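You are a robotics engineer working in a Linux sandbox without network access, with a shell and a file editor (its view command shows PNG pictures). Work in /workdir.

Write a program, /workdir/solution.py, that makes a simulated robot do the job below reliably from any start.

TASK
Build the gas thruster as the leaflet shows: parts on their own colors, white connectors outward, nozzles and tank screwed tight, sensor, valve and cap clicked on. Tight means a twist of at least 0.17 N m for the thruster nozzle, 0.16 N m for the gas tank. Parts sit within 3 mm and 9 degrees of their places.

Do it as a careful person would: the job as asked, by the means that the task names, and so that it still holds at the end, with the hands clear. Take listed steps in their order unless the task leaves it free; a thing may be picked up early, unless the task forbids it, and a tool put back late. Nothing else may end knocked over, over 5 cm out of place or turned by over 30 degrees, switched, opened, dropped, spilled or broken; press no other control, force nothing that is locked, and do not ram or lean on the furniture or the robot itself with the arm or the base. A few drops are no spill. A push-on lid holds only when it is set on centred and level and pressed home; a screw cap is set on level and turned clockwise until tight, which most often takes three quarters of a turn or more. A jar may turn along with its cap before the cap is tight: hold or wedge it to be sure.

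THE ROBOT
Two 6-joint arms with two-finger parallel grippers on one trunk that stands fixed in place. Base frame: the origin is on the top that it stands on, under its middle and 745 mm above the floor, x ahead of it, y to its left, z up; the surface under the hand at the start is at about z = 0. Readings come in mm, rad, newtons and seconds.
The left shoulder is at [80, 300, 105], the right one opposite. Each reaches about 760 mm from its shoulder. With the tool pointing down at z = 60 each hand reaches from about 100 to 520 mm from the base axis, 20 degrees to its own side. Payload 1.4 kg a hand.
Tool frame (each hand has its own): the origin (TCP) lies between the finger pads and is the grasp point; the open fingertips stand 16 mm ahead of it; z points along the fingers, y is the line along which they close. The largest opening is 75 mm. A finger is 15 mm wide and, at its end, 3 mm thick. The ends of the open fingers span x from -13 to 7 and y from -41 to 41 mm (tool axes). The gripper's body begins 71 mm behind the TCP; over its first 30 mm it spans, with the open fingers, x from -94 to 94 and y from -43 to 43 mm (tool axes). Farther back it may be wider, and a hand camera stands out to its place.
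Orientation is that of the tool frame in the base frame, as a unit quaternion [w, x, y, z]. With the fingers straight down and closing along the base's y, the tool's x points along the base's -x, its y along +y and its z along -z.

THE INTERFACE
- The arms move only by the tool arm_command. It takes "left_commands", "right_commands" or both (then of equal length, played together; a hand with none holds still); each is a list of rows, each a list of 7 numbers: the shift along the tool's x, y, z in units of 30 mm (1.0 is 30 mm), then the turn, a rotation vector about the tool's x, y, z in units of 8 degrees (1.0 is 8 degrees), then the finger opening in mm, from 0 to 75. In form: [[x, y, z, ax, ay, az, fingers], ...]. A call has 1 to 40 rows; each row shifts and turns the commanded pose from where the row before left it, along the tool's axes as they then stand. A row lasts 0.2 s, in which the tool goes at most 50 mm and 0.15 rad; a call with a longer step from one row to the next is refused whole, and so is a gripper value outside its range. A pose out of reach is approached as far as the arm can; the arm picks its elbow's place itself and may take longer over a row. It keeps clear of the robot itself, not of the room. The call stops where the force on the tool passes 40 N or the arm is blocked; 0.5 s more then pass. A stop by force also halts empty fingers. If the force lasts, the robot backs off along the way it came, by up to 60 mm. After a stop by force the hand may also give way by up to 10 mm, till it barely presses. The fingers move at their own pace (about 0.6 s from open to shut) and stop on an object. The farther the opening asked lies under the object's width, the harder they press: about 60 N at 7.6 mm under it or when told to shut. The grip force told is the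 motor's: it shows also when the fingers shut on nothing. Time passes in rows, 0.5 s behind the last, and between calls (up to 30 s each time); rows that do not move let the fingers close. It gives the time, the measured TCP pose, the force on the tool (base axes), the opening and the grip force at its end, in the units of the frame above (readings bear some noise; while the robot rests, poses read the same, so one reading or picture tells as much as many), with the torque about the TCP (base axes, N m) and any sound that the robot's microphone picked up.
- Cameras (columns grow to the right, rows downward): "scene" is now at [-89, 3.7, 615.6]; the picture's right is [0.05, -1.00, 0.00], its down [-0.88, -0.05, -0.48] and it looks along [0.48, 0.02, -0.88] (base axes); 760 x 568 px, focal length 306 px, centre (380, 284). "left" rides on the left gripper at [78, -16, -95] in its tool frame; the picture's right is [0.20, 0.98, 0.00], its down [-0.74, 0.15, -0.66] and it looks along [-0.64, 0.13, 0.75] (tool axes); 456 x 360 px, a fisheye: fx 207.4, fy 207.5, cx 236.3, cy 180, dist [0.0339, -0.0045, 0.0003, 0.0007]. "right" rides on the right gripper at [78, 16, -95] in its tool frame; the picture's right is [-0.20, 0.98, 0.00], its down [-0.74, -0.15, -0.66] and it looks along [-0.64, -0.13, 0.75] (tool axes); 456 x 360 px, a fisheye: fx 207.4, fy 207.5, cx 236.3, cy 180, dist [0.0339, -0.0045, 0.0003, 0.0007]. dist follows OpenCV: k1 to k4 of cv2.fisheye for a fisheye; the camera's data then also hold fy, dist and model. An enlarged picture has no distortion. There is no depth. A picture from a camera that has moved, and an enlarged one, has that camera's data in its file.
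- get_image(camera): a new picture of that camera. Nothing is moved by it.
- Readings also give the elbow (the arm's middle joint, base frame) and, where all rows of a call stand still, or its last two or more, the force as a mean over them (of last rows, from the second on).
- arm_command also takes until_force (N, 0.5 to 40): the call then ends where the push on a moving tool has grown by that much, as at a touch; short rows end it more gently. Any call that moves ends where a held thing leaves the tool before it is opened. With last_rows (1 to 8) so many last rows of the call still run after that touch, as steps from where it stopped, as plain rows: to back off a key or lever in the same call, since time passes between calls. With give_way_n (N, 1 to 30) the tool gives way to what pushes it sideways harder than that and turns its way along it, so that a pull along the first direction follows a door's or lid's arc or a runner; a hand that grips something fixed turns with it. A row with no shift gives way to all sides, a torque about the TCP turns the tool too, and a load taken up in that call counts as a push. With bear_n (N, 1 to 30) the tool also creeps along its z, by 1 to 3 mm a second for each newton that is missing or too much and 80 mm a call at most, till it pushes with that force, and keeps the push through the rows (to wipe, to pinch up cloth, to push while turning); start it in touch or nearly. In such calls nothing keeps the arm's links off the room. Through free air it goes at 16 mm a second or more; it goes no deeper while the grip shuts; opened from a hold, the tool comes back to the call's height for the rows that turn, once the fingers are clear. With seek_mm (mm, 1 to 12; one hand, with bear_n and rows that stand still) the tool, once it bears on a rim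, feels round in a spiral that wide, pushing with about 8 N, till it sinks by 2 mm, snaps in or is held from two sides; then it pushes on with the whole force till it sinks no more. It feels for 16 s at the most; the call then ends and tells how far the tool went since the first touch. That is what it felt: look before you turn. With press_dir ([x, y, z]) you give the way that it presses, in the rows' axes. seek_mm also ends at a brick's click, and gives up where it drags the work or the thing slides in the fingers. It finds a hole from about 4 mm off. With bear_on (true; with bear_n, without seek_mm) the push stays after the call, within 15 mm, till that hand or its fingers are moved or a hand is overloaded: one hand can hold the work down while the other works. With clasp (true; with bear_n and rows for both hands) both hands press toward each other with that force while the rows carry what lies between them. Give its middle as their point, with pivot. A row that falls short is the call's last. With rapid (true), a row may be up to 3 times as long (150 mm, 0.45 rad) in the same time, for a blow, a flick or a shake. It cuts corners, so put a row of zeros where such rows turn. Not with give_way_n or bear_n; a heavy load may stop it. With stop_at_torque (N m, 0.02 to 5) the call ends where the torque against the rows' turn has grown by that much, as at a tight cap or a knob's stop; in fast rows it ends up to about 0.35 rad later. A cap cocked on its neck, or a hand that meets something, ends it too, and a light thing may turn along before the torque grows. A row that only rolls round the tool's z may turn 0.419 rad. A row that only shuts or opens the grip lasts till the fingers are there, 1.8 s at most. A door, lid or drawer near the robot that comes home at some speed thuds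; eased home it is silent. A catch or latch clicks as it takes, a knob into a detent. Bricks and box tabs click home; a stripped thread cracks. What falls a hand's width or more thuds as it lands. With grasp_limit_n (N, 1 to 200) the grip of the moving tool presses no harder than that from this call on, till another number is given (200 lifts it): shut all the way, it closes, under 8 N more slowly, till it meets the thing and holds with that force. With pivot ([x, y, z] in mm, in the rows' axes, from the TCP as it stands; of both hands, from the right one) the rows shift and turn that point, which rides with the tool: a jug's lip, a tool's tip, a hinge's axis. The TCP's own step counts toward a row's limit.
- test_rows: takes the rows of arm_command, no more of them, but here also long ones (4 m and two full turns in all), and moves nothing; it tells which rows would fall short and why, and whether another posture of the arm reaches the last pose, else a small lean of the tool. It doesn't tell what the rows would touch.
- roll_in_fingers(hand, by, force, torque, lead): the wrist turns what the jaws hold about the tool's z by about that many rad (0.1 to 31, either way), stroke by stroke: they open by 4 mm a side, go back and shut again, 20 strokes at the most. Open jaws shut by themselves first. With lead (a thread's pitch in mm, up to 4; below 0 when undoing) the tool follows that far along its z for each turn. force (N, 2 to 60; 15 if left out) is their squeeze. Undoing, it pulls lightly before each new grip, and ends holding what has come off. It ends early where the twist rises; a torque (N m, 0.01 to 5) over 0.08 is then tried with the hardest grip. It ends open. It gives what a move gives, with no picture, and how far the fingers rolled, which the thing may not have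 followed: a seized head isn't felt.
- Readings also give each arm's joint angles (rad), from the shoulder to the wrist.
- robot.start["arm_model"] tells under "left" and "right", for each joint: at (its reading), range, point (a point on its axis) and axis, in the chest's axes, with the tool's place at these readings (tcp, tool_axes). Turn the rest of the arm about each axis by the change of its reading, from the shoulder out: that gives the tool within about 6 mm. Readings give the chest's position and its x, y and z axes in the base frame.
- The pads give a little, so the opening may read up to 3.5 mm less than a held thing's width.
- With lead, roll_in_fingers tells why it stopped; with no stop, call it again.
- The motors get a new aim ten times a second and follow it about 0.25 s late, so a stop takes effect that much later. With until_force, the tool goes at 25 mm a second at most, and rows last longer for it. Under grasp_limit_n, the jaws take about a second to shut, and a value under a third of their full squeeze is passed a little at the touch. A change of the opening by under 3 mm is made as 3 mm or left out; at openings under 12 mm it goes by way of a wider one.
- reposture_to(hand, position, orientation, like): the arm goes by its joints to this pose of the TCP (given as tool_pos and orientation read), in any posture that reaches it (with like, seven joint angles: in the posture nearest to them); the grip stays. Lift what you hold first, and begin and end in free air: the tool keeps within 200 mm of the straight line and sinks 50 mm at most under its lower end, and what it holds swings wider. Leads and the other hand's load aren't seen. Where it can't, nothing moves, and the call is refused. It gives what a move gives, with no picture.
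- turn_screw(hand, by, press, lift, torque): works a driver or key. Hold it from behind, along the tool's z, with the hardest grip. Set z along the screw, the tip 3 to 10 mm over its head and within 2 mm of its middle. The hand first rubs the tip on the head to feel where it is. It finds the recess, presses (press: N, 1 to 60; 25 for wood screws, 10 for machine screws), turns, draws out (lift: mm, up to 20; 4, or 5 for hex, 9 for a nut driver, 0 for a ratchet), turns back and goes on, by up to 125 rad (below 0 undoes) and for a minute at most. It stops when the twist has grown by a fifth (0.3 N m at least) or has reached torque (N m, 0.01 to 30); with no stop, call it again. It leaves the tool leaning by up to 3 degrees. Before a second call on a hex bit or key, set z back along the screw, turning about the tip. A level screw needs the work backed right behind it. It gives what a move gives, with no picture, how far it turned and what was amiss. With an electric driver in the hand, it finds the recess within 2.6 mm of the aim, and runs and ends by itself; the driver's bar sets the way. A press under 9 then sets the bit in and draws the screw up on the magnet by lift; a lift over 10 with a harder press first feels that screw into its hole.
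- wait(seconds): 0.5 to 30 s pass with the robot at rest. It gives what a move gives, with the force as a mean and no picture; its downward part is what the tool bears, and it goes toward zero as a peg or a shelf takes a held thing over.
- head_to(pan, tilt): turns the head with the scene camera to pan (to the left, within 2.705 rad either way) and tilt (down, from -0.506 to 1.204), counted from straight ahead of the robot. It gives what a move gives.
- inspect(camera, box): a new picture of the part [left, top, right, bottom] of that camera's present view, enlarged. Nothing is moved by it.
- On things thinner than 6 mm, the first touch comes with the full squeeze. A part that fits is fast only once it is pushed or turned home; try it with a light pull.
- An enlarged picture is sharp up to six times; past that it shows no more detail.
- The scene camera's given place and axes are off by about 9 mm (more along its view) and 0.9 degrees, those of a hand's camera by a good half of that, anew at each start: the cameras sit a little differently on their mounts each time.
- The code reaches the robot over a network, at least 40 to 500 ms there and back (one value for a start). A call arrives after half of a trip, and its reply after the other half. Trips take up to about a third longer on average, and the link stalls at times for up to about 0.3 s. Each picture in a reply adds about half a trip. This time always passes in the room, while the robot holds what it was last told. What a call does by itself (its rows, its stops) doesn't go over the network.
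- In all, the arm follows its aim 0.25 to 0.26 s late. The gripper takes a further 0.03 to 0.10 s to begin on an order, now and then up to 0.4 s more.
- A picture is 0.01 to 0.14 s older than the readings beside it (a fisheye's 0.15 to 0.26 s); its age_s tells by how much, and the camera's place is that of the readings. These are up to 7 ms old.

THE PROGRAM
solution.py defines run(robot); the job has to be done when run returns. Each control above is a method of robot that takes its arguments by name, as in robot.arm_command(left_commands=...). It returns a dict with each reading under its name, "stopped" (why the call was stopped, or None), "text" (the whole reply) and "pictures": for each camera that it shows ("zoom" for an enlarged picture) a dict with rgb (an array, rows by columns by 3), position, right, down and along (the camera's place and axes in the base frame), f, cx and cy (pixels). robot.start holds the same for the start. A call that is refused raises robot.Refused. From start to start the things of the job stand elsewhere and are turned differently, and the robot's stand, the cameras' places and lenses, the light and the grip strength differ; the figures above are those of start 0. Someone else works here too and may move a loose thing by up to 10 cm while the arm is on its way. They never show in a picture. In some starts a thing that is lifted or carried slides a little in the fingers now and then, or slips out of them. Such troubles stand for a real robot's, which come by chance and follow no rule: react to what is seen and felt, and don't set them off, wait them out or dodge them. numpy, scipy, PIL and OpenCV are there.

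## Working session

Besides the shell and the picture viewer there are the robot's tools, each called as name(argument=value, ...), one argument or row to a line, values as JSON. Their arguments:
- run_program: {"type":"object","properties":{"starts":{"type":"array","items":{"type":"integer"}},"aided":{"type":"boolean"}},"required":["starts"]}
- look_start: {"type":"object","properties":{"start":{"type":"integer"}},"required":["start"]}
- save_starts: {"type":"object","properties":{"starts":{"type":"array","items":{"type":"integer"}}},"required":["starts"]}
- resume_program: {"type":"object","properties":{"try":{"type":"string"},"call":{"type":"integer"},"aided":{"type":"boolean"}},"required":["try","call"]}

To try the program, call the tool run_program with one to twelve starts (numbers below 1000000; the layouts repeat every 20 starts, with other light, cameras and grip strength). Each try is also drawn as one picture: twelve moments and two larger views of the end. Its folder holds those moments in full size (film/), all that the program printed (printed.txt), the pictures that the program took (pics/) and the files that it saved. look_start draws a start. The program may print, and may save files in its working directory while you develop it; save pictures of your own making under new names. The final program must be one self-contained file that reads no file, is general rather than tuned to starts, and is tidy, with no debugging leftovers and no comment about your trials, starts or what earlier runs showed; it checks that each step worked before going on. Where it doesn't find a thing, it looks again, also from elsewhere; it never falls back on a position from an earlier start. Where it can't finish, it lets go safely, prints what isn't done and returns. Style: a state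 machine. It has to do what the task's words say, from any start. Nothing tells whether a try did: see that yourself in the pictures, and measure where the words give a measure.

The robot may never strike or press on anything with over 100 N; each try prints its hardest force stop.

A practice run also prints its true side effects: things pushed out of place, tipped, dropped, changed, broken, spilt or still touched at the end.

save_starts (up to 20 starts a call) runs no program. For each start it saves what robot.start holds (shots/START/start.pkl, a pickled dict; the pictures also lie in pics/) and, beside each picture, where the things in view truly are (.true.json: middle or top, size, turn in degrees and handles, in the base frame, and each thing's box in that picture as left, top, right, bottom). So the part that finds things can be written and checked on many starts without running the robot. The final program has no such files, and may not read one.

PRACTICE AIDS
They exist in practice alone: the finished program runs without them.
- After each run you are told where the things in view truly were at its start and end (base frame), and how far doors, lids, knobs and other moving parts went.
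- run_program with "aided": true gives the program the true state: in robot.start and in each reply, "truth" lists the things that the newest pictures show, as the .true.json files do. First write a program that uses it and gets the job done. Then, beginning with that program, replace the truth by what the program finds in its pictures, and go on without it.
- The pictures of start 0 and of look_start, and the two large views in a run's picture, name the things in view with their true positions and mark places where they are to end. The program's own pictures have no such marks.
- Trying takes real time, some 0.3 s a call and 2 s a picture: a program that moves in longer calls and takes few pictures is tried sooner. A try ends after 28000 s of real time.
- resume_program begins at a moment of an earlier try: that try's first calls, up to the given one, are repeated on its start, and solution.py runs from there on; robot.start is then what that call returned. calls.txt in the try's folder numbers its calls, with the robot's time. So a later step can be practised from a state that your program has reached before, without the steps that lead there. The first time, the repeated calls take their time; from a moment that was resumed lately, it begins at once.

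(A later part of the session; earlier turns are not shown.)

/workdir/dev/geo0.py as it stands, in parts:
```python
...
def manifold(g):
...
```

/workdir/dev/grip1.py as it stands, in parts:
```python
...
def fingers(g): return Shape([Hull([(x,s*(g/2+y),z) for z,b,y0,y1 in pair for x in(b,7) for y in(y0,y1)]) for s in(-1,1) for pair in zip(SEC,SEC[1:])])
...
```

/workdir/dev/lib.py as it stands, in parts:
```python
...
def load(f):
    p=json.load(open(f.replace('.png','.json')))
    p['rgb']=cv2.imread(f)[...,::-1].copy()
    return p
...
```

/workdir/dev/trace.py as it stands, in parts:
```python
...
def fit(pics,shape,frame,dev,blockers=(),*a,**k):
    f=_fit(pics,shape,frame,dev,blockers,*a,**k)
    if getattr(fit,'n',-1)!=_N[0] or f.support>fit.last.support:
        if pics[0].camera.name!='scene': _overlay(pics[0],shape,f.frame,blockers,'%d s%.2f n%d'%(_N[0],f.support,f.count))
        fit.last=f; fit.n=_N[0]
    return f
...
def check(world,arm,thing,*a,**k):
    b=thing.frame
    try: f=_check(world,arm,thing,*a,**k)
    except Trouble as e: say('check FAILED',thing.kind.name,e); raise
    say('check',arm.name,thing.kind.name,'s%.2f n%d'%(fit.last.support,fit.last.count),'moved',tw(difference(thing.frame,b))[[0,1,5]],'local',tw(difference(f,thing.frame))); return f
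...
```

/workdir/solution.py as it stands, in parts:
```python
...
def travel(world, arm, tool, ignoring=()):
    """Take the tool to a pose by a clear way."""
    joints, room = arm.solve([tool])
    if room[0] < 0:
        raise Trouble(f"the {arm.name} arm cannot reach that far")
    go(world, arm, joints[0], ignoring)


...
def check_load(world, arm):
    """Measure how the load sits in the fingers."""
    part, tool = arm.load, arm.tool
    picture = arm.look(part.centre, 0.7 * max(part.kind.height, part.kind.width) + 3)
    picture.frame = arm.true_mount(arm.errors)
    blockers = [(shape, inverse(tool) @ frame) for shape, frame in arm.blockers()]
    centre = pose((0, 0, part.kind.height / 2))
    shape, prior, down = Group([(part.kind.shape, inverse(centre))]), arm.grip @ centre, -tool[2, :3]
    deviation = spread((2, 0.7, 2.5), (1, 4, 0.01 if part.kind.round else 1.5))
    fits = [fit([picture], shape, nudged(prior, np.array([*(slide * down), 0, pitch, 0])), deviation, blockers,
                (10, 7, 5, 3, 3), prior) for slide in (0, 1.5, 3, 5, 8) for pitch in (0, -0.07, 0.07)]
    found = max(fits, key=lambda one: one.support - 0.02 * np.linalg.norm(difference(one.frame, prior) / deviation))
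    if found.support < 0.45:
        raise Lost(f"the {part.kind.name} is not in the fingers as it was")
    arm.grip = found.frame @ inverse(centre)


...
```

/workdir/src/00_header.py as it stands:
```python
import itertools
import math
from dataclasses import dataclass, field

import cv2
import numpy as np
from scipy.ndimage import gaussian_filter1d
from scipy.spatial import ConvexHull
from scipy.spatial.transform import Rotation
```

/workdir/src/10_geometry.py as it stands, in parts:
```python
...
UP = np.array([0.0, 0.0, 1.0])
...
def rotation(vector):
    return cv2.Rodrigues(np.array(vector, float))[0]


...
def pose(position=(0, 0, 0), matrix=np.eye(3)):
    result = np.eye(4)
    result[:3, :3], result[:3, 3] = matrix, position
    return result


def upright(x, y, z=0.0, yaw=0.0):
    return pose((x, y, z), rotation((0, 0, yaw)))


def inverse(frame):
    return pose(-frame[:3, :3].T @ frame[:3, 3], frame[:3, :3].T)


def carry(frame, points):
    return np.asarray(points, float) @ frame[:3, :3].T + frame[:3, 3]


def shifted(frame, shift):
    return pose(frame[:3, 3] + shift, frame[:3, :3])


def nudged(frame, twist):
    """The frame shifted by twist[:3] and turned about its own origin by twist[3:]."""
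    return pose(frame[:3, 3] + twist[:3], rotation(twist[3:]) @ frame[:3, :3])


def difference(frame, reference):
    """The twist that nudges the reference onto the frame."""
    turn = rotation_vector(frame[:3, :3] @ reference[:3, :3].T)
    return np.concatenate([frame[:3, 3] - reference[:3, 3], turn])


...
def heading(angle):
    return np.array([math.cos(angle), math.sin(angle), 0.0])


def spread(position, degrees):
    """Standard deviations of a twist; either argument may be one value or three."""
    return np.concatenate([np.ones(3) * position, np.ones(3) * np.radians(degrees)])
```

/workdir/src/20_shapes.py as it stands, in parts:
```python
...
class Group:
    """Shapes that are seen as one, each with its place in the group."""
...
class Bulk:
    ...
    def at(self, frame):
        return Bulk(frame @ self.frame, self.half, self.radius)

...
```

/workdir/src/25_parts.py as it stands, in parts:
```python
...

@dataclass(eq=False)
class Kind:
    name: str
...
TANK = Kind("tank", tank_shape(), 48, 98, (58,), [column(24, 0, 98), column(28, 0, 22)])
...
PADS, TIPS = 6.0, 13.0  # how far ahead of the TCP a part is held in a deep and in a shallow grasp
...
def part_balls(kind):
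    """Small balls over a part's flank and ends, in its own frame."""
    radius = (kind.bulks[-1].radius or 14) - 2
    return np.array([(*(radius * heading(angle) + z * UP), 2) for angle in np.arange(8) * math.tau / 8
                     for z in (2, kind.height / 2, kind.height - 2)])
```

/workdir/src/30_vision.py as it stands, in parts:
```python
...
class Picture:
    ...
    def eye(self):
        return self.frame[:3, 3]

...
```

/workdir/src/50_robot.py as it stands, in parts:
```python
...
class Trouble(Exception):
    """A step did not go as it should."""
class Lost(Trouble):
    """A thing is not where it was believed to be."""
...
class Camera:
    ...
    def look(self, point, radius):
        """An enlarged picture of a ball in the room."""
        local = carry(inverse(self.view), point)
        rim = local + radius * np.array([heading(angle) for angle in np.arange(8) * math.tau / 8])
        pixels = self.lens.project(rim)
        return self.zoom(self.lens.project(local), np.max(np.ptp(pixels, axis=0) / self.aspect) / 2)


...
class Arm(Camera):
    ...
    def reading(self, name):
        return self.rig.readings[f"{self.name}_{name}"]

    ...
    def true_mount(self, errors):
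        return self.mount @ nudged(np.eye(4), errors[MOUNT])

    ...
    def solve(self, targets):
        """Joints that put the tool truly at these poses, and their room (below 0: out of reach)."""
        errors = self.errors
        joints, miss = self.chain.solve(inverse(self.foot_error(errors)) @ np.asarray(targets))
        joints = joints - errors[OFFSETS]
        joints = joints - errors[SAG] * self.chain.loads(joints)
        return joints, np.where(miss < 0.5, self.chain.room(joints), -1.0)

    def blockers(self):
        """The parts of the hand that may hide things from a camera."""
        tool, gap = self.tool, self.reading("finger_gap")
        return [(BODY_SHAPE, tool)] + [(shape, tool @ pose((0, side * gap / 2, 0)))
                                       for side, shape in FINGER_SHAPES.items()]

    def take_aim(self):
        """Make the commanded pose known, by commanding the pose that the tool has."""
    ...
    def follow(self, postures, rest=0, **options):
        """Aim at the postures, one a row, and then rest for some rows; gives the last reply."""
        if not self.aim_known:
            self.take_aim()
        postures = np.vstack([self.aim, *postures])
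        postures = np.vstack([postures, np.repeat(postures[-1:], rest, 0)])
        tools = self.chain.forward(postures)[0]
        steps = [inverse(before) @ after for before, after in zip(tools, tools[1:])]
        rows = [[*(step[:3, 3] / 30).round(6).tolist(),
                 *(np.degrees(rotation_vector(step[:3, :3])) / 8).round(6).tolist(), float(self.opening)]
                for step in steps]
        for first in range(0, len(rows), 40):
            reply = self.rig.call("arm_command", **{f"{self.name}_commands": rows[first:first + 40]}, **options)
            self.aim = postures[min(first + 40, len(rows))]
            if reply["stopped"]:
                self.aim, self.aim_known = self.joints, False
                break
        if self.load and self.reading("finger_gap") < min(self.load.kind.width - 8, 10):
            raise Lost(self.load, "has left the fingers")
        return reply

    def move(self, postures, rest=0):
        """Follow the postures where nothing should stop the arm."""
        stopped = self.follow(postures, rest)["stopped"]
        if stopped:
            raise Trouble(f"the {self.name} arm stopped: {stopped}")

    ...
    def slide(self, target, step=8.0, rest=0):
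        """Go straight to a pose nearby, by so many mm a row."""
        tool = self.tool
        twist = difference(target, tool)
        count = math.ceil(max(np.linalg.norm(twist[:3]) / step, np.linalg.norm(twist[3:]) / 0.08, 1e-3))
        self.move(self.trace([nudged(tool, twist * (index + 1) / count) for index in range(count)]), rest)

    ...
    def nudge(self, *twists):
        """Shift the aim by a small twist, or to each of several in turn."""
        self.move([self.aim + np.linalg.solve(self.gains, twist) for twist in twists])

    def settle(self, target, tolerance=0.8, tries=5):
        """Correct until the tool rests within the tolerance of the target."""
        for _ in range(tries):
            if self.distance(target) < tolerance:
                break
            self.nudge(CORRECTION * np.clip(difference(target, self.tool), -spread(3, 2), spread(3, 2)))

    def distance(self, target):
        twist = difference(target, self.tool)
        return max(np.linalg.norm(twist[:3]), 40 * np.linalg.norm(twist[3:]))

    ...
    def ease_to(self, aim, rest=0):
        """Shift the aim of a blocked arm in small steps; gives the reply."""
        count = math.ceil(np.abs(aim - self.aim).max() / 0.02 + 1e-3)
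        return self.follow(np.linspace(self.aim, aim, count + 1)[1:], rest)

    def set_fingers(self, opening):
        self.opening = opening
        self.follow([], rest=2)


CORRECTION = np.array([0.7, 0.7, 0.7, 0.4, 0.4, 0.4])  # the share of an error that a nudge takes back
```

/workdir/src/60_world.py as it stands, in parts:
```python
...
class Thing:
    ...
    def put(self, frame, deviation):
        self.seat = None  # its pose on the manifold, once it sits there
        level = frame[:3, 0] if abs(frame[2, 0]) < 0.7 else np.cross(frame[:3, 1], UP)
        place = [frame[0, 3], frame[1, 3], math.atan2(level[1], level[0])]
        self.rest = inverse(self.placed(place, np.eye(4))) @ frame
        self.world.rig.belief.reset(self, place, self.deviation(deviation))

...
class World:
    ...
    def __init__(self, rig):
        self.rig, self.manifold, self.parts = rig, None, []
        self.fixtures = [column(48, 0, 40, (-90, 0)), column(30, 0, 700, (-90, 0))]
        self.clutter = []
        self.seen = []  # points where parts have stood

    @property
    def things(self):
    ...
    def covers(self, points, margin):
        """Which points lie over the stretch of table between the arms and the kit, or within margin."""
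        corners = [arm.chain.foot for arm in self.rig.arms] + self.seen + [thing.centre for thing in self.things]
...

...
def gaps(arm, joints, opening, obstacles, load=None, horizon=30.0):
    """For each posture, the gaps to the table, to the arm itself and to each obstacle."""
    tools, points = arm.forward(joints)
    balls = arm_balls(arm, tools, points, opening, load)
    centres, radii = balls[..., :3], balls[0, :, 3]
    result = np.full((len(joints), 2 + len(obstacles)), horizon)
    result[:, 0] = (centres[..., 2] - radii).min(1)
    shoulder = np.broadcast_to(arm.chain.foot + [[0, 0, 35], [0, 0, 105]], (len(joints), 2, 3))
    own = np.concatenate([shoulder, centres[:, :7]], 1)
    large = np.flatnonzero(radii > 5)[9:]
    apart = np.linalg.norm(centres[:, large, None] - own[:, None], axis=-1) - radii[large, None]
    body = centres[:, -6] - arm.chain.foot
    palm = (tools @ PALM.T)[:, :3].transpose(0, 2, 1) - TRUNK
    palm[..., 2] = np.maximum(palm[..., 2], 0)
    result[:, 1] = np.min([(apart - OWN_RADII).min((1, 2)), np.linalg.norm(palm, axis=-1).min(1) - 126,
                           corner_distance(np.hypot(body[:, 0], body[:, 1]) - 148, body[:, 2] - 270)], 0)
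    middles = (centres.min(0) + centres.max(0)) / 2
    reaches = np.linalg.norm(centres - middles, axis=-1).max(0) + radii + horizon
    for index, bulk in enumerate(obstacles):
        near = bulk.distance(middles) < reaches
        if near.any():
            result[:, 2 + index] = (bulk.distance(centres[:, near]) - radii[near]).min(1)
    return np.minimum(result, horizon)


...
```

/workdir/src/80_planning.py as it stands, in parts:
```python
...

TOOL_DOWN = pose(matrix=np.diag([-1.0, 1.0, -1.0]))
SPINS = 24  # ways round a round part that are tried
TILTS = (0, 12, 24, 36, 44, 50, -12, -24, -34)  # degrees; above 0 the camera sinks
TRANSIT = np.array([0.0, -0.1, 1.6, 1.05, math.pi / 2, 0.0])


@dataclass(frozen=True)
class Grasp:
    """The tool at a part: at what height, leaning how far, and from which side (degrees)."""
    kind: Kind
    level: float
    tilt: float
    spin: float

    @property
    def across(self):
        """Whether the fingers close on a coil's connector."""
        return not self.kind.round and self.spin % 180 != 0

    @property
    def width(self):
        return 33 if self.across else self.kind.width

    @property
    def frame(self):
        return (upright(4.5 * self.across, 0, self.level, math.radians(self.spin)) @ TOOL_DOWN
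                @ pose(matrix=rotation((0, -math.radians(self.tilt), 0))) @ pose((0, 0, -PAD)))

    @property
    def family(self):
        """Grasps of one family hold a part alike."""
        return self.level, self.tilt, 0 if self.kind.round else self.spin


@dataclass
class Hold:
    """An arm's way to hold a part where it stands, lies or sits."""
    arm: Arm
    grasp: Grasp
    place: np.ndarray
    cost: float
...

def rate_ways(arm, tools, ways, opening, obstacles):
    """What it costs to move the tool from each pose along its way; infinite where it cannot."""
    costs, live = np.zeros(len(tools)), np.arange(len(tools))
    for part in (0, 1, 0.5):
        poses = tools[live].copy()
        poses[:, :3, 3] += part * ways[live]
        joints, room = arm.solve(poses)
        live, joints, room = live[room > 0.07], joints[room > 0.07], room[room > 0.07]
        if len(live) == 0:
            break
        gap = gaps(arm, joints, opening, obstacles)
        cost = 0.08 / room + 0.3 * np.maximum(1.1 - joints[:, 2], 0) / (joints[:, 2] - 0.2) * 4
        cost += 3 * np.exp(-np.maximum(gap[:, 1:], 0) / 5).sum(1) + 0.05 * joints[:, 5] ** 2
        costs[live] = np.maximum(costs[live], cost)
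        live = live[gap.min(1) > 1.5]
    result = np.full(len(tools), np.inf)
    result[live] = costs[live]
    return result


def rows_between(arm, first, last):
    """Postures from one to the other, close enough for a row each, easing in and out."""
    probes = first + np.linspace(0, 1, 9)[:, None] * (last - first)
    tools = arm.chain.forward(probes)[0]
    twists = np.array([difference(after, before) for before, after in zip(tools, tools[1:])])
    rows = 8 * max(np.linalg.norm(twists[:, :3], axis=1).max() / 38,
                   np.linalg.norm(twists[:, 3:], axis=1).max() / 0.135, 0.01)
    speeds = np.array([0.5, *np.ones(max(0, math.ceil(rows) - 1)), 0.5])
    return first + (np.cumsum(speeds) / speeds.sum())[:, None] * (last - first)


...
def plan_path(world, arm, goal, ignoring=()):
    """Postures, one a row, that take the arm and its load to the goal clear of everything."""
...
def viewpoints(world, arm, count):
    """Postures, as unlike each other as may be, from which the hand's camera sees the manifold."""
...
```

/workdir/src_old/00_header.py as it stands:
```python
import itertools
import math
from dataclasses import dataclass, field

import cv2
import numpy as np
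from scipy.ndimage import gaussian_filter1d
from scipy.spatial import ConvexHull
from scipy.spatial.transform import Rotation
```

```bash
cd /workdir; python3 - <<'E'
s=open('src/50_robot.py').read()
s=s.replace('''        if self.load and self.reading("finger_gap") < min(self.load.kind.width - 8, 10):
''','''        if self.load and (self.reading("finger_gap") < 4 or "left the tool" in str(reply["stopped"])):
''')
open('src/50_robot.py','w').write(s)

s=open('src/60_world.py').read()
s=s.replace('''        self.seen = []  # points where parts have stood
''','''        self.seen = []  # points where parts have stood
        self.snags = []  # poses of the tool with which something went wrong
''')
s=s.replace('''    result[:, 0] = (centres[..., 2] - radii).min(1)
''','''    result[:, 0] = (centres[..., 2] - np.where(radii > 2, radii, 0)).min(1)
''')
open('src/60_world.py','w').write(s)

s=open('src/80_planning.py').read()
a=s.index('TOOL_DOWN ='); b=s.index('def rate_ways(')
s=s[:a]+'''TOOL_DOWN = pose(matrix=np.diag([-1.0, 1.0, -1.0]))
SPINS = 24  # ways round a round part that are tried
TILT_STEP = 9
TRANSIT = np.array([0.0, -0.1, 1.6, 1.05, math.pi / 2, 0.0])
PARKED = np.array([0.0, -0.4, 1.9, 1.2, math.pi / 2, 0.0])
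STROKE_COST = 5.0  # the most that a pose within a screwing stroke may cost
LEG_COST = 5.0  # of setting a part down and taking it anew


@dataclass(frozen=True)
class Grasp:
    """The tool at a part. Angles are in degrees; with a tilt above 0 the camera sinks."""
    kind: Kind
    level: float
    depth: float
    tilt: int
    spin: int
    slant: int = 0  # by so much the closing fingers turn a coil

    @property
    def across(self):
        """Whether the fingers close on a coil's connector."""
        return not self.kind.round and self.spin % 180 != 0

    @property
    def width(self):
        return 33 if self.across else self.kind.width

    @property
    def opening(self):
        return self.width + 12 + abs(self.slant) // 4

    @property
    def point(self):
        return np.array([4.5 * self.across, 0, self.level])

    @functools.cached_property
    def frame(self):
        return (upright(*self.point, math.radians(self.spin + self.slant)) @ TOOL_DOWN
                @ pose(matrix=rotation((0, -math.radians(self.tilt), 0))) @ pose((0, 0, -self.depth)))

    def family(self, lean=0):
        """Grasps of one family hold a part alike."""
        return self.level, self.depth, (self.tilt + lean) % 360, 0 if self.kind.round else self.spin


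@functools.cache
def grasps_for(kind, purpose):
    """The grasps with which to "take", "set" down or "fit" a kind of part."""
    spins = range(0, 360, 360 // SPINS if kind.round else 90)
    if purpose == "fit":
        choices = kind.levels[:1], [PADS], range(-36, 46, TILT_STEP), spins
    else:
        slants = (0, -20, 20) if purpose == "take" and not kind.round else (0,)
        choices = kind.levels, [PADS, TIPS], range(-180, 180, TILT_STEP), spins, slants
    return [Grasp(kind, *choice) for choice in itertools.product(*choices)]


@dataclass
class Hold:
    """An arm's way to hold a part at a place."""
    arm: Arm
    grasp: Grasp
    place: np.ndarray
    way: np.ndarray  # the shift that takes the fingers clear
    cost: float
    seat: Seat = None
    stroke: float = 0.0  # how far the part can be turned clockwise from there

    @property
    def tool(self):
        return self.place @ self.grasp.frame


def find_holds(world, kind, place, purpose, part=None, seat=None):
    """The best hold of each arm and family at a place, which may be that of a part or a seat."""
    grasps = grasps_for(kind, purpose)
    tools = place @ np.array([grasp.frame for grasp in grasps])
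    openings = np.array([grasp.opening - (4 if seat else 0) for grasp in grasps])
    usable = (np.abs(tools[:, 2, 1]) < 0.12) & (tools[:, 2, 2] < -0.5)
    top = carry(place, (0, 0, kind.height / 2))[2] + max(kind.height, kind.width) / 2
    ways = 8 * UP - tools[:, :3, 2] * np.minimum(top - tools[:, 2, 3:] + 26, 70)
    if seat:
        ways[:] = max(seat.entry, kind.height - kind.levels[0] + 22) * UP
    tilts, holds = np.degrees(np.arccos(np.clip(-tools[:, 2, 2], -1, 1))), {}
    for arm in world.rig.arms:
        if np.linalg.norm(place[:3, 3] - arm.chain.foot) > 790:
            continue
        costs, obstacles = np.full(len(grasps), np.inf), world.obstacles(arm, [part])
        for opening in set(openings[usable]):
            group = usable & (openings == opening)
            costs[group] = rate_ways(arm, tools[group], ways[group], opening, obstacles)
        for index in np.flatnonzero(np.isfinite(costs)):
            grasp, stroke = grasps[index], 0
            cost = costs[index] + (tilts[index] / (12 if seat else 30)) ** 1.5 + 2 * grasp.across
            cost += 0.5 * (grasp.level != kind.levels[0]) + 2 * (grasp.depth != PADS) + 3 * (grasp.slant != 0)
            cost += 6 * sum(np.all(np.abs(difference(tools[index], snag)) < spread(12, 12)) for snag in world.snags)
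            if seat and seat.pitch:
                ahead = costs[index - index % SPINS + (index - np.arange(1, 11)) % SPINS]
                stroke = int(np.argmin(np.append(ahead < STROKE_COST, False)))
                cost += 12 / stroke + np.mean(ahead[:stroke]) / 2 if stroke > 1 else np.inf
            key = (arm, grasp.family())
            if cost < (holds[key].cost if key in holds else np.inf):
                holds[key] = Hold(arm, grasp, place, ways[index], cost, seat, stroke * math.tau / SPINS)
    return holds


'''+s[b:]
s=s.replace('''def rows_between(''','''def free_spots(world):
    """Clear spots on the table that suit the one arm, the other and both."""
    feet = np.array([arm.chain.foot for arm in world.rig.arms])
    points = np.array([(x, y, 10.0) for x in range(100, 640, 30) for y in range(-630, 640, 30)])
    points = points[world.covers(points, 0)]
    bulks = world.fixtures + world.clutter + [bulk.at(thing.frame) for thing in world.things
                                              for bulk in thing.kind.bulks]
    room = np.min([bulk.distance(points) for bulk in bulks], 0)
    points, room = points[room > 50], room[room > 50]
    awkward = np.abs(np.linalg.norm(points[:, None] - feet, axis=-1) - 400) ** 2 / 300
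    spots = []
    for scores in (np.minimum(room, 130) - part for part in (awkward.max(1), *awkward.T) for _ in range(2)):
        for spot in spots:
            scores[np.linalg.norm(points - spot, axis=1) < 90] = -np.inf
        if np.isfinite(scores).any():
            spots.append(points[np.argmax(scores)])
    return spots


@dataclass
class Leg:
    """A part's next journey: how it is taken, and how it is then fitted or set down."""
    part: Thing
    take: Hold
    leave: Hold
    cost: float


def plan_leg(world, seats):
    """The first leg of the cheapest way to bring a part to one of these seats."""
    takes, onward = {}, {}
    for seat in seats:
        ends = onward.setdefault(seat.kind, {})
        for key, hold in find_holds(world, seat.kind, world.manifold.frame @ seat.home, "fit", seat=seat).items():
            ends[key] = min(ends.get(key, (np.inf,)), (hold.cost, hold), key=lambda end: end[0])
    for part in world.parts:
        if part.kind in onward and part.seat is None:
            takes[part] = find_holds(world, part.kind, part.frame, "take", part)

    def cheapest():
        legs = [Leg(part, hold, onward[part.kind][key][1], hold.cost + onward[part.kind][key][0])
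                for part, holds in takes.items() for key, hold in holds.items() if key in onward[part.kind]]
        return min(legs, key=lambda leg: leg.cost, default=Leg(None, None, None, np.inf))

    for lying in (False, True):
        for kind, ends in onward.items():
            least = min((cost for cost, _ in ends.values()), default=np.inf)
            if cheapest().cost > least + LEG_COST + (30 if lying else 4):
                extend_by_stops(world, kind, ends, lying)
    if cheapest().part is None:
        raise Trouble(f"no way is found to bring a {seats[0].kind.name} to its place")
    return cheapest()


def extend_by_stops(world, kind, onward, lying):
    """Add the holds that lead on by way of setting the part down, maybe also on its side."""
    rests = [np.eye(4)] + lying * resting_poses(kind)[2:4]
    stops = [find_holds(world, kind, upright(spot[0], spot[1], 0, yaw) @ rest, "set")
             for spot in free_spots(world) for rest in rests
             for yaw in np.arange(1 if kind.round and rest[2, 2] > 0.7 else 6) * math.tau / 6]
    for _ in range(3):
        for holds in stops:
            rest = LEG_COST + min((hold.cost + onward[key][0] for key, hold in holds.items() if key in onward),
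                                  default=np.inf)
            for hold, lean in itertools.product(holds.values(), (0, -TILT_STEP, TILT_STEP)):
                key, cost = (hold.arm, hold.grasp.family(lean)), hold.cost + rest + 3 * (lean != 0)
                if cost < onward.get(key, (np.inf,))[0]:
                    onward[key] = cost, hold


def rows_between(''')
open('src/80_planning.py','w').write(s)

s=open('src/00_header.py').read()
s=s.replace('import itertools','import functools\nimport itertools').replace('dataclass, field','dataclass')
open('src/00_header.py','w').write(s)

s=open('src/25_parts.py').read()
s=s.replace('''@dataclass(eq=False)
class Seat:''','''def resting_poses(kind):
    """How a part may rest on the table: upright, upside down, or on a side."""
    turns = [(0, 0, 0), (math.pi, 0, 0), (0, -math.pi / 2, 0)]
    turns += [] if kind.round else [(math.pi / 2, 0, 0), (-math.pi / 2, 0, 0)]
    heights = [kind.height / 2] * 2 + [kind.width / 2 + 2 * (kind is TANK)] * 3
    return [pose(height * UP, rotation(turn)) @ pose(-kind.height / 2 * UP) for turn, height in zip(turns, heights)]


@dataclass(eq=False)
class Seat:''')
open('src/25_parts.py','w').write(s)
E
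cat > src/85_handling.py <<'E'
# ---------------------------------------------------------------- handling

LIGHT = 4.5  # mm by which the aim lies under the tool when it bears lightly on something


def go(world, arm, posture, ignoring=()):
    """Take the arm to a posture by a clear way."""
    arm.move(plan_path(world, arm, posture, ignoring), rest=2)
    if np.abs(arm.joints - posture).max() > 0.06:
        arm.take_aim()
        raise Trouble(f"the {arm.name} arm fell short")


def travel(world, arm, tool):
    joints, room = arm.solve([tool])
    if room[0] < 0:
        raise Trouble(f"the {arm.name} arm cannot reach that far")
    go(world, arm, joints[0])


def park(world, arm, swing=None):
    """Fold the arm up over its foot, turned outward by swing or as it stands."""
    posture = PARKED.copy()
    outward = np.sign(arm.chain.foot[1]) * arm.chain.axes[0, 2]
    posture[0] = outward * (np.clip(outward * arm.joints[0], 0, 1) if swing is None else swing)
    if np.abs(arm.joints - posture).max() > 0.06:
        go(world, arm, posture)


def calibrate(world, arm):
    """Learn an arm's errors from looks at the manifold; gives how many of them saw it."""
    seen = 0
    for posture in viewpoints(world, arm, 8):
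        try:
            go(world, arm, posture)
            check(world, arm, world.manifold, *((40, 4) if seen < 1 else (20, 2)))
            seen += 1
        except Trouble:
            continue
    return seen


def look_at_load(arm):
    part = arm.load
    return arm.look(part.centre - 6 * UP, 0.7 * max(part.kind.height, part.kind.width) + 12)


def check_load(arm, picture):
    """Measure how the load sits in the fingers."""
    part, tool, picture = arm.load, arm.tool, copy.copy(picture)
    picture.frame = arm.true_mount(arm.errors)
    blockers = [(shape, inverse(tool) @ frame) for shape, frame in arm.blockers()]
    centre = pose((0, 0, part.kind.height / 2))
    shape, prior, down = Group([(part.kind.shape, inverse(centre))]), arm.grip @ centre, -tool[2, :3]
    deviation = spread((1.5, 0.7, 2), (1, 4, 1.5))
    fits = [fit([picture], shape, nudged(prior, np.array([*(slide * down), 0, pitch, 0])), deviation, blockers,
                (10, 7, 5, 3, 3), prior) for slide in (0, 1.5, 3, 5, 8) for pitch in (0, -0.07, 0.07)]
    found = max(fits, key=lambda one: one.support - 0.02 * np.linalg.norm(difference(one.frame, prior) / deviation))
    if found.support < 0.45:
        raise Trouble(f"the {part.kind.name} does not sit in the fingers as it should")
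    arm.grip = found.frame @ inverse(centre)


def close_on(arm, part, grasp):
    """Shut the fingers on a part; they square it and centre it between them."""
    arm.set_fingers(0)
    if not grasp.width - 5 < arm.reading("finger_gap") < grasp.width + 2:
        raise Lost(part, "did not come between the fingers")
    grip = inverse(arm.tool) @ part.frame @ pose(grasp.point)
    closing = grip[:3, :3] @ heading(math.radians(grasp.spin + 90))
    grip = nudged(grip, np.array([0, -grip[1, 3], 0, *np.cross(closing, (0, 1, 0))]))
    arm.load, arm.grip = part, grip @ pose(-grasp.point)


def take(world, part, hold):
    """Go to a part and grip it."""
    arm, grasp = hold.arm, hold.grasp
    arm.opening = grasp.opening - (4 if hold.seat else 0)
    travel(world, arm, shifted(hold.tool, hold.way))
    check(world, arm, world.manifold if hold.seat else part, 12)
    tool = part.frame @ inverse(part.frame if not part.kind.round else part.frame) @ part.frame @ grasp.frame
    if arm.distance(shifted(tool, hold.way)) > 3:
        arm.slide(shifted(tool, hold.way))
    arm.slide(shifted(tool, 0.3 * hold.way))
    arm.slide(tool, 4.0)
    arm.settle(tool)
    if arm.distance(tool) > 4:
        raise Lost(part, "or something by it is in the way of the fingers")
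    close_on(arm, part, grasp)


def lift(arm, way):
    tool = arm.tool
    arm.slide(shifted(tool, 8 * UP), 4.0)
    arm.slide(shifted(tool, way), 10.0, rest=2)


def let_go(arm, opening):
    """Stop bearing on the load and open the fingers."""
    arm.ease_to(arm.joints)
    arm.load = None
    arm.set_fingers(opening)


def sink(arm, place, bottom, steer=True, patience=3):
    """Lower the load's foot on a place's axis until it is down to bottom or rests; gives its height."""
    for _ in range(40):
        foot, lead = (inverse(place) @ arm.tool @ arm.grip)[:3, 3], arm.lead
        patience -= lead[2] < 0.8 - LIGHT
        if foot[2] <= bottom or patience < 0:
            break
        twist = steer * CORRECTION * difference(place @ pose(foot[2] * UP) @ inverse(arm.grip), arm.tool)
        twist = np.clip(lead + twist, -spread(5, 2), spread(5, 2)) - lead
        ready = not steer or math.hypot(foot[0], foot[1]) < 0.55 or lead[2] < 1.5 - LIGHT
        twist[2] = max(-1.5 * ready, -LIGHT - lead[2])
        arm.nudge(twist)
    return foot[2]


def set_down(world, arm, hold):
    """Stand or lay the load on the table at a hold's place."""
    part, tool = arm.load, hold.tool
    balls = part_balls(part.kind)
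    tool = shifted(tool, (2 - carry(tool @ arm.grip, balls[:, :3])[:, 2].min()) * UP + hold.place[2, 3] * 0)
    travel(world, arm, shifted(tool, hold.way))
    arm.slide(shifted(tool, 10 * UP))
    arm.slide(shifted(tool, 3 * UP), 3.0)
    place = tool @ arm.grip
    sink(arm, pose(place[:3, 3]), -5, steer=False, patience=0)
    shift = (arm.tool @ arm.grip - hold.place)[:3, 3] * (1, 1, 0)
    let_go(arm, hold.grasp.opening)
    part.put(shifted(hold.place, shift), 3.0)
    arm.slide(shifted(arm.tool, hold.way), rest=2)
    check(world, arm, part, 10)
E
```

```text
(no output)
```

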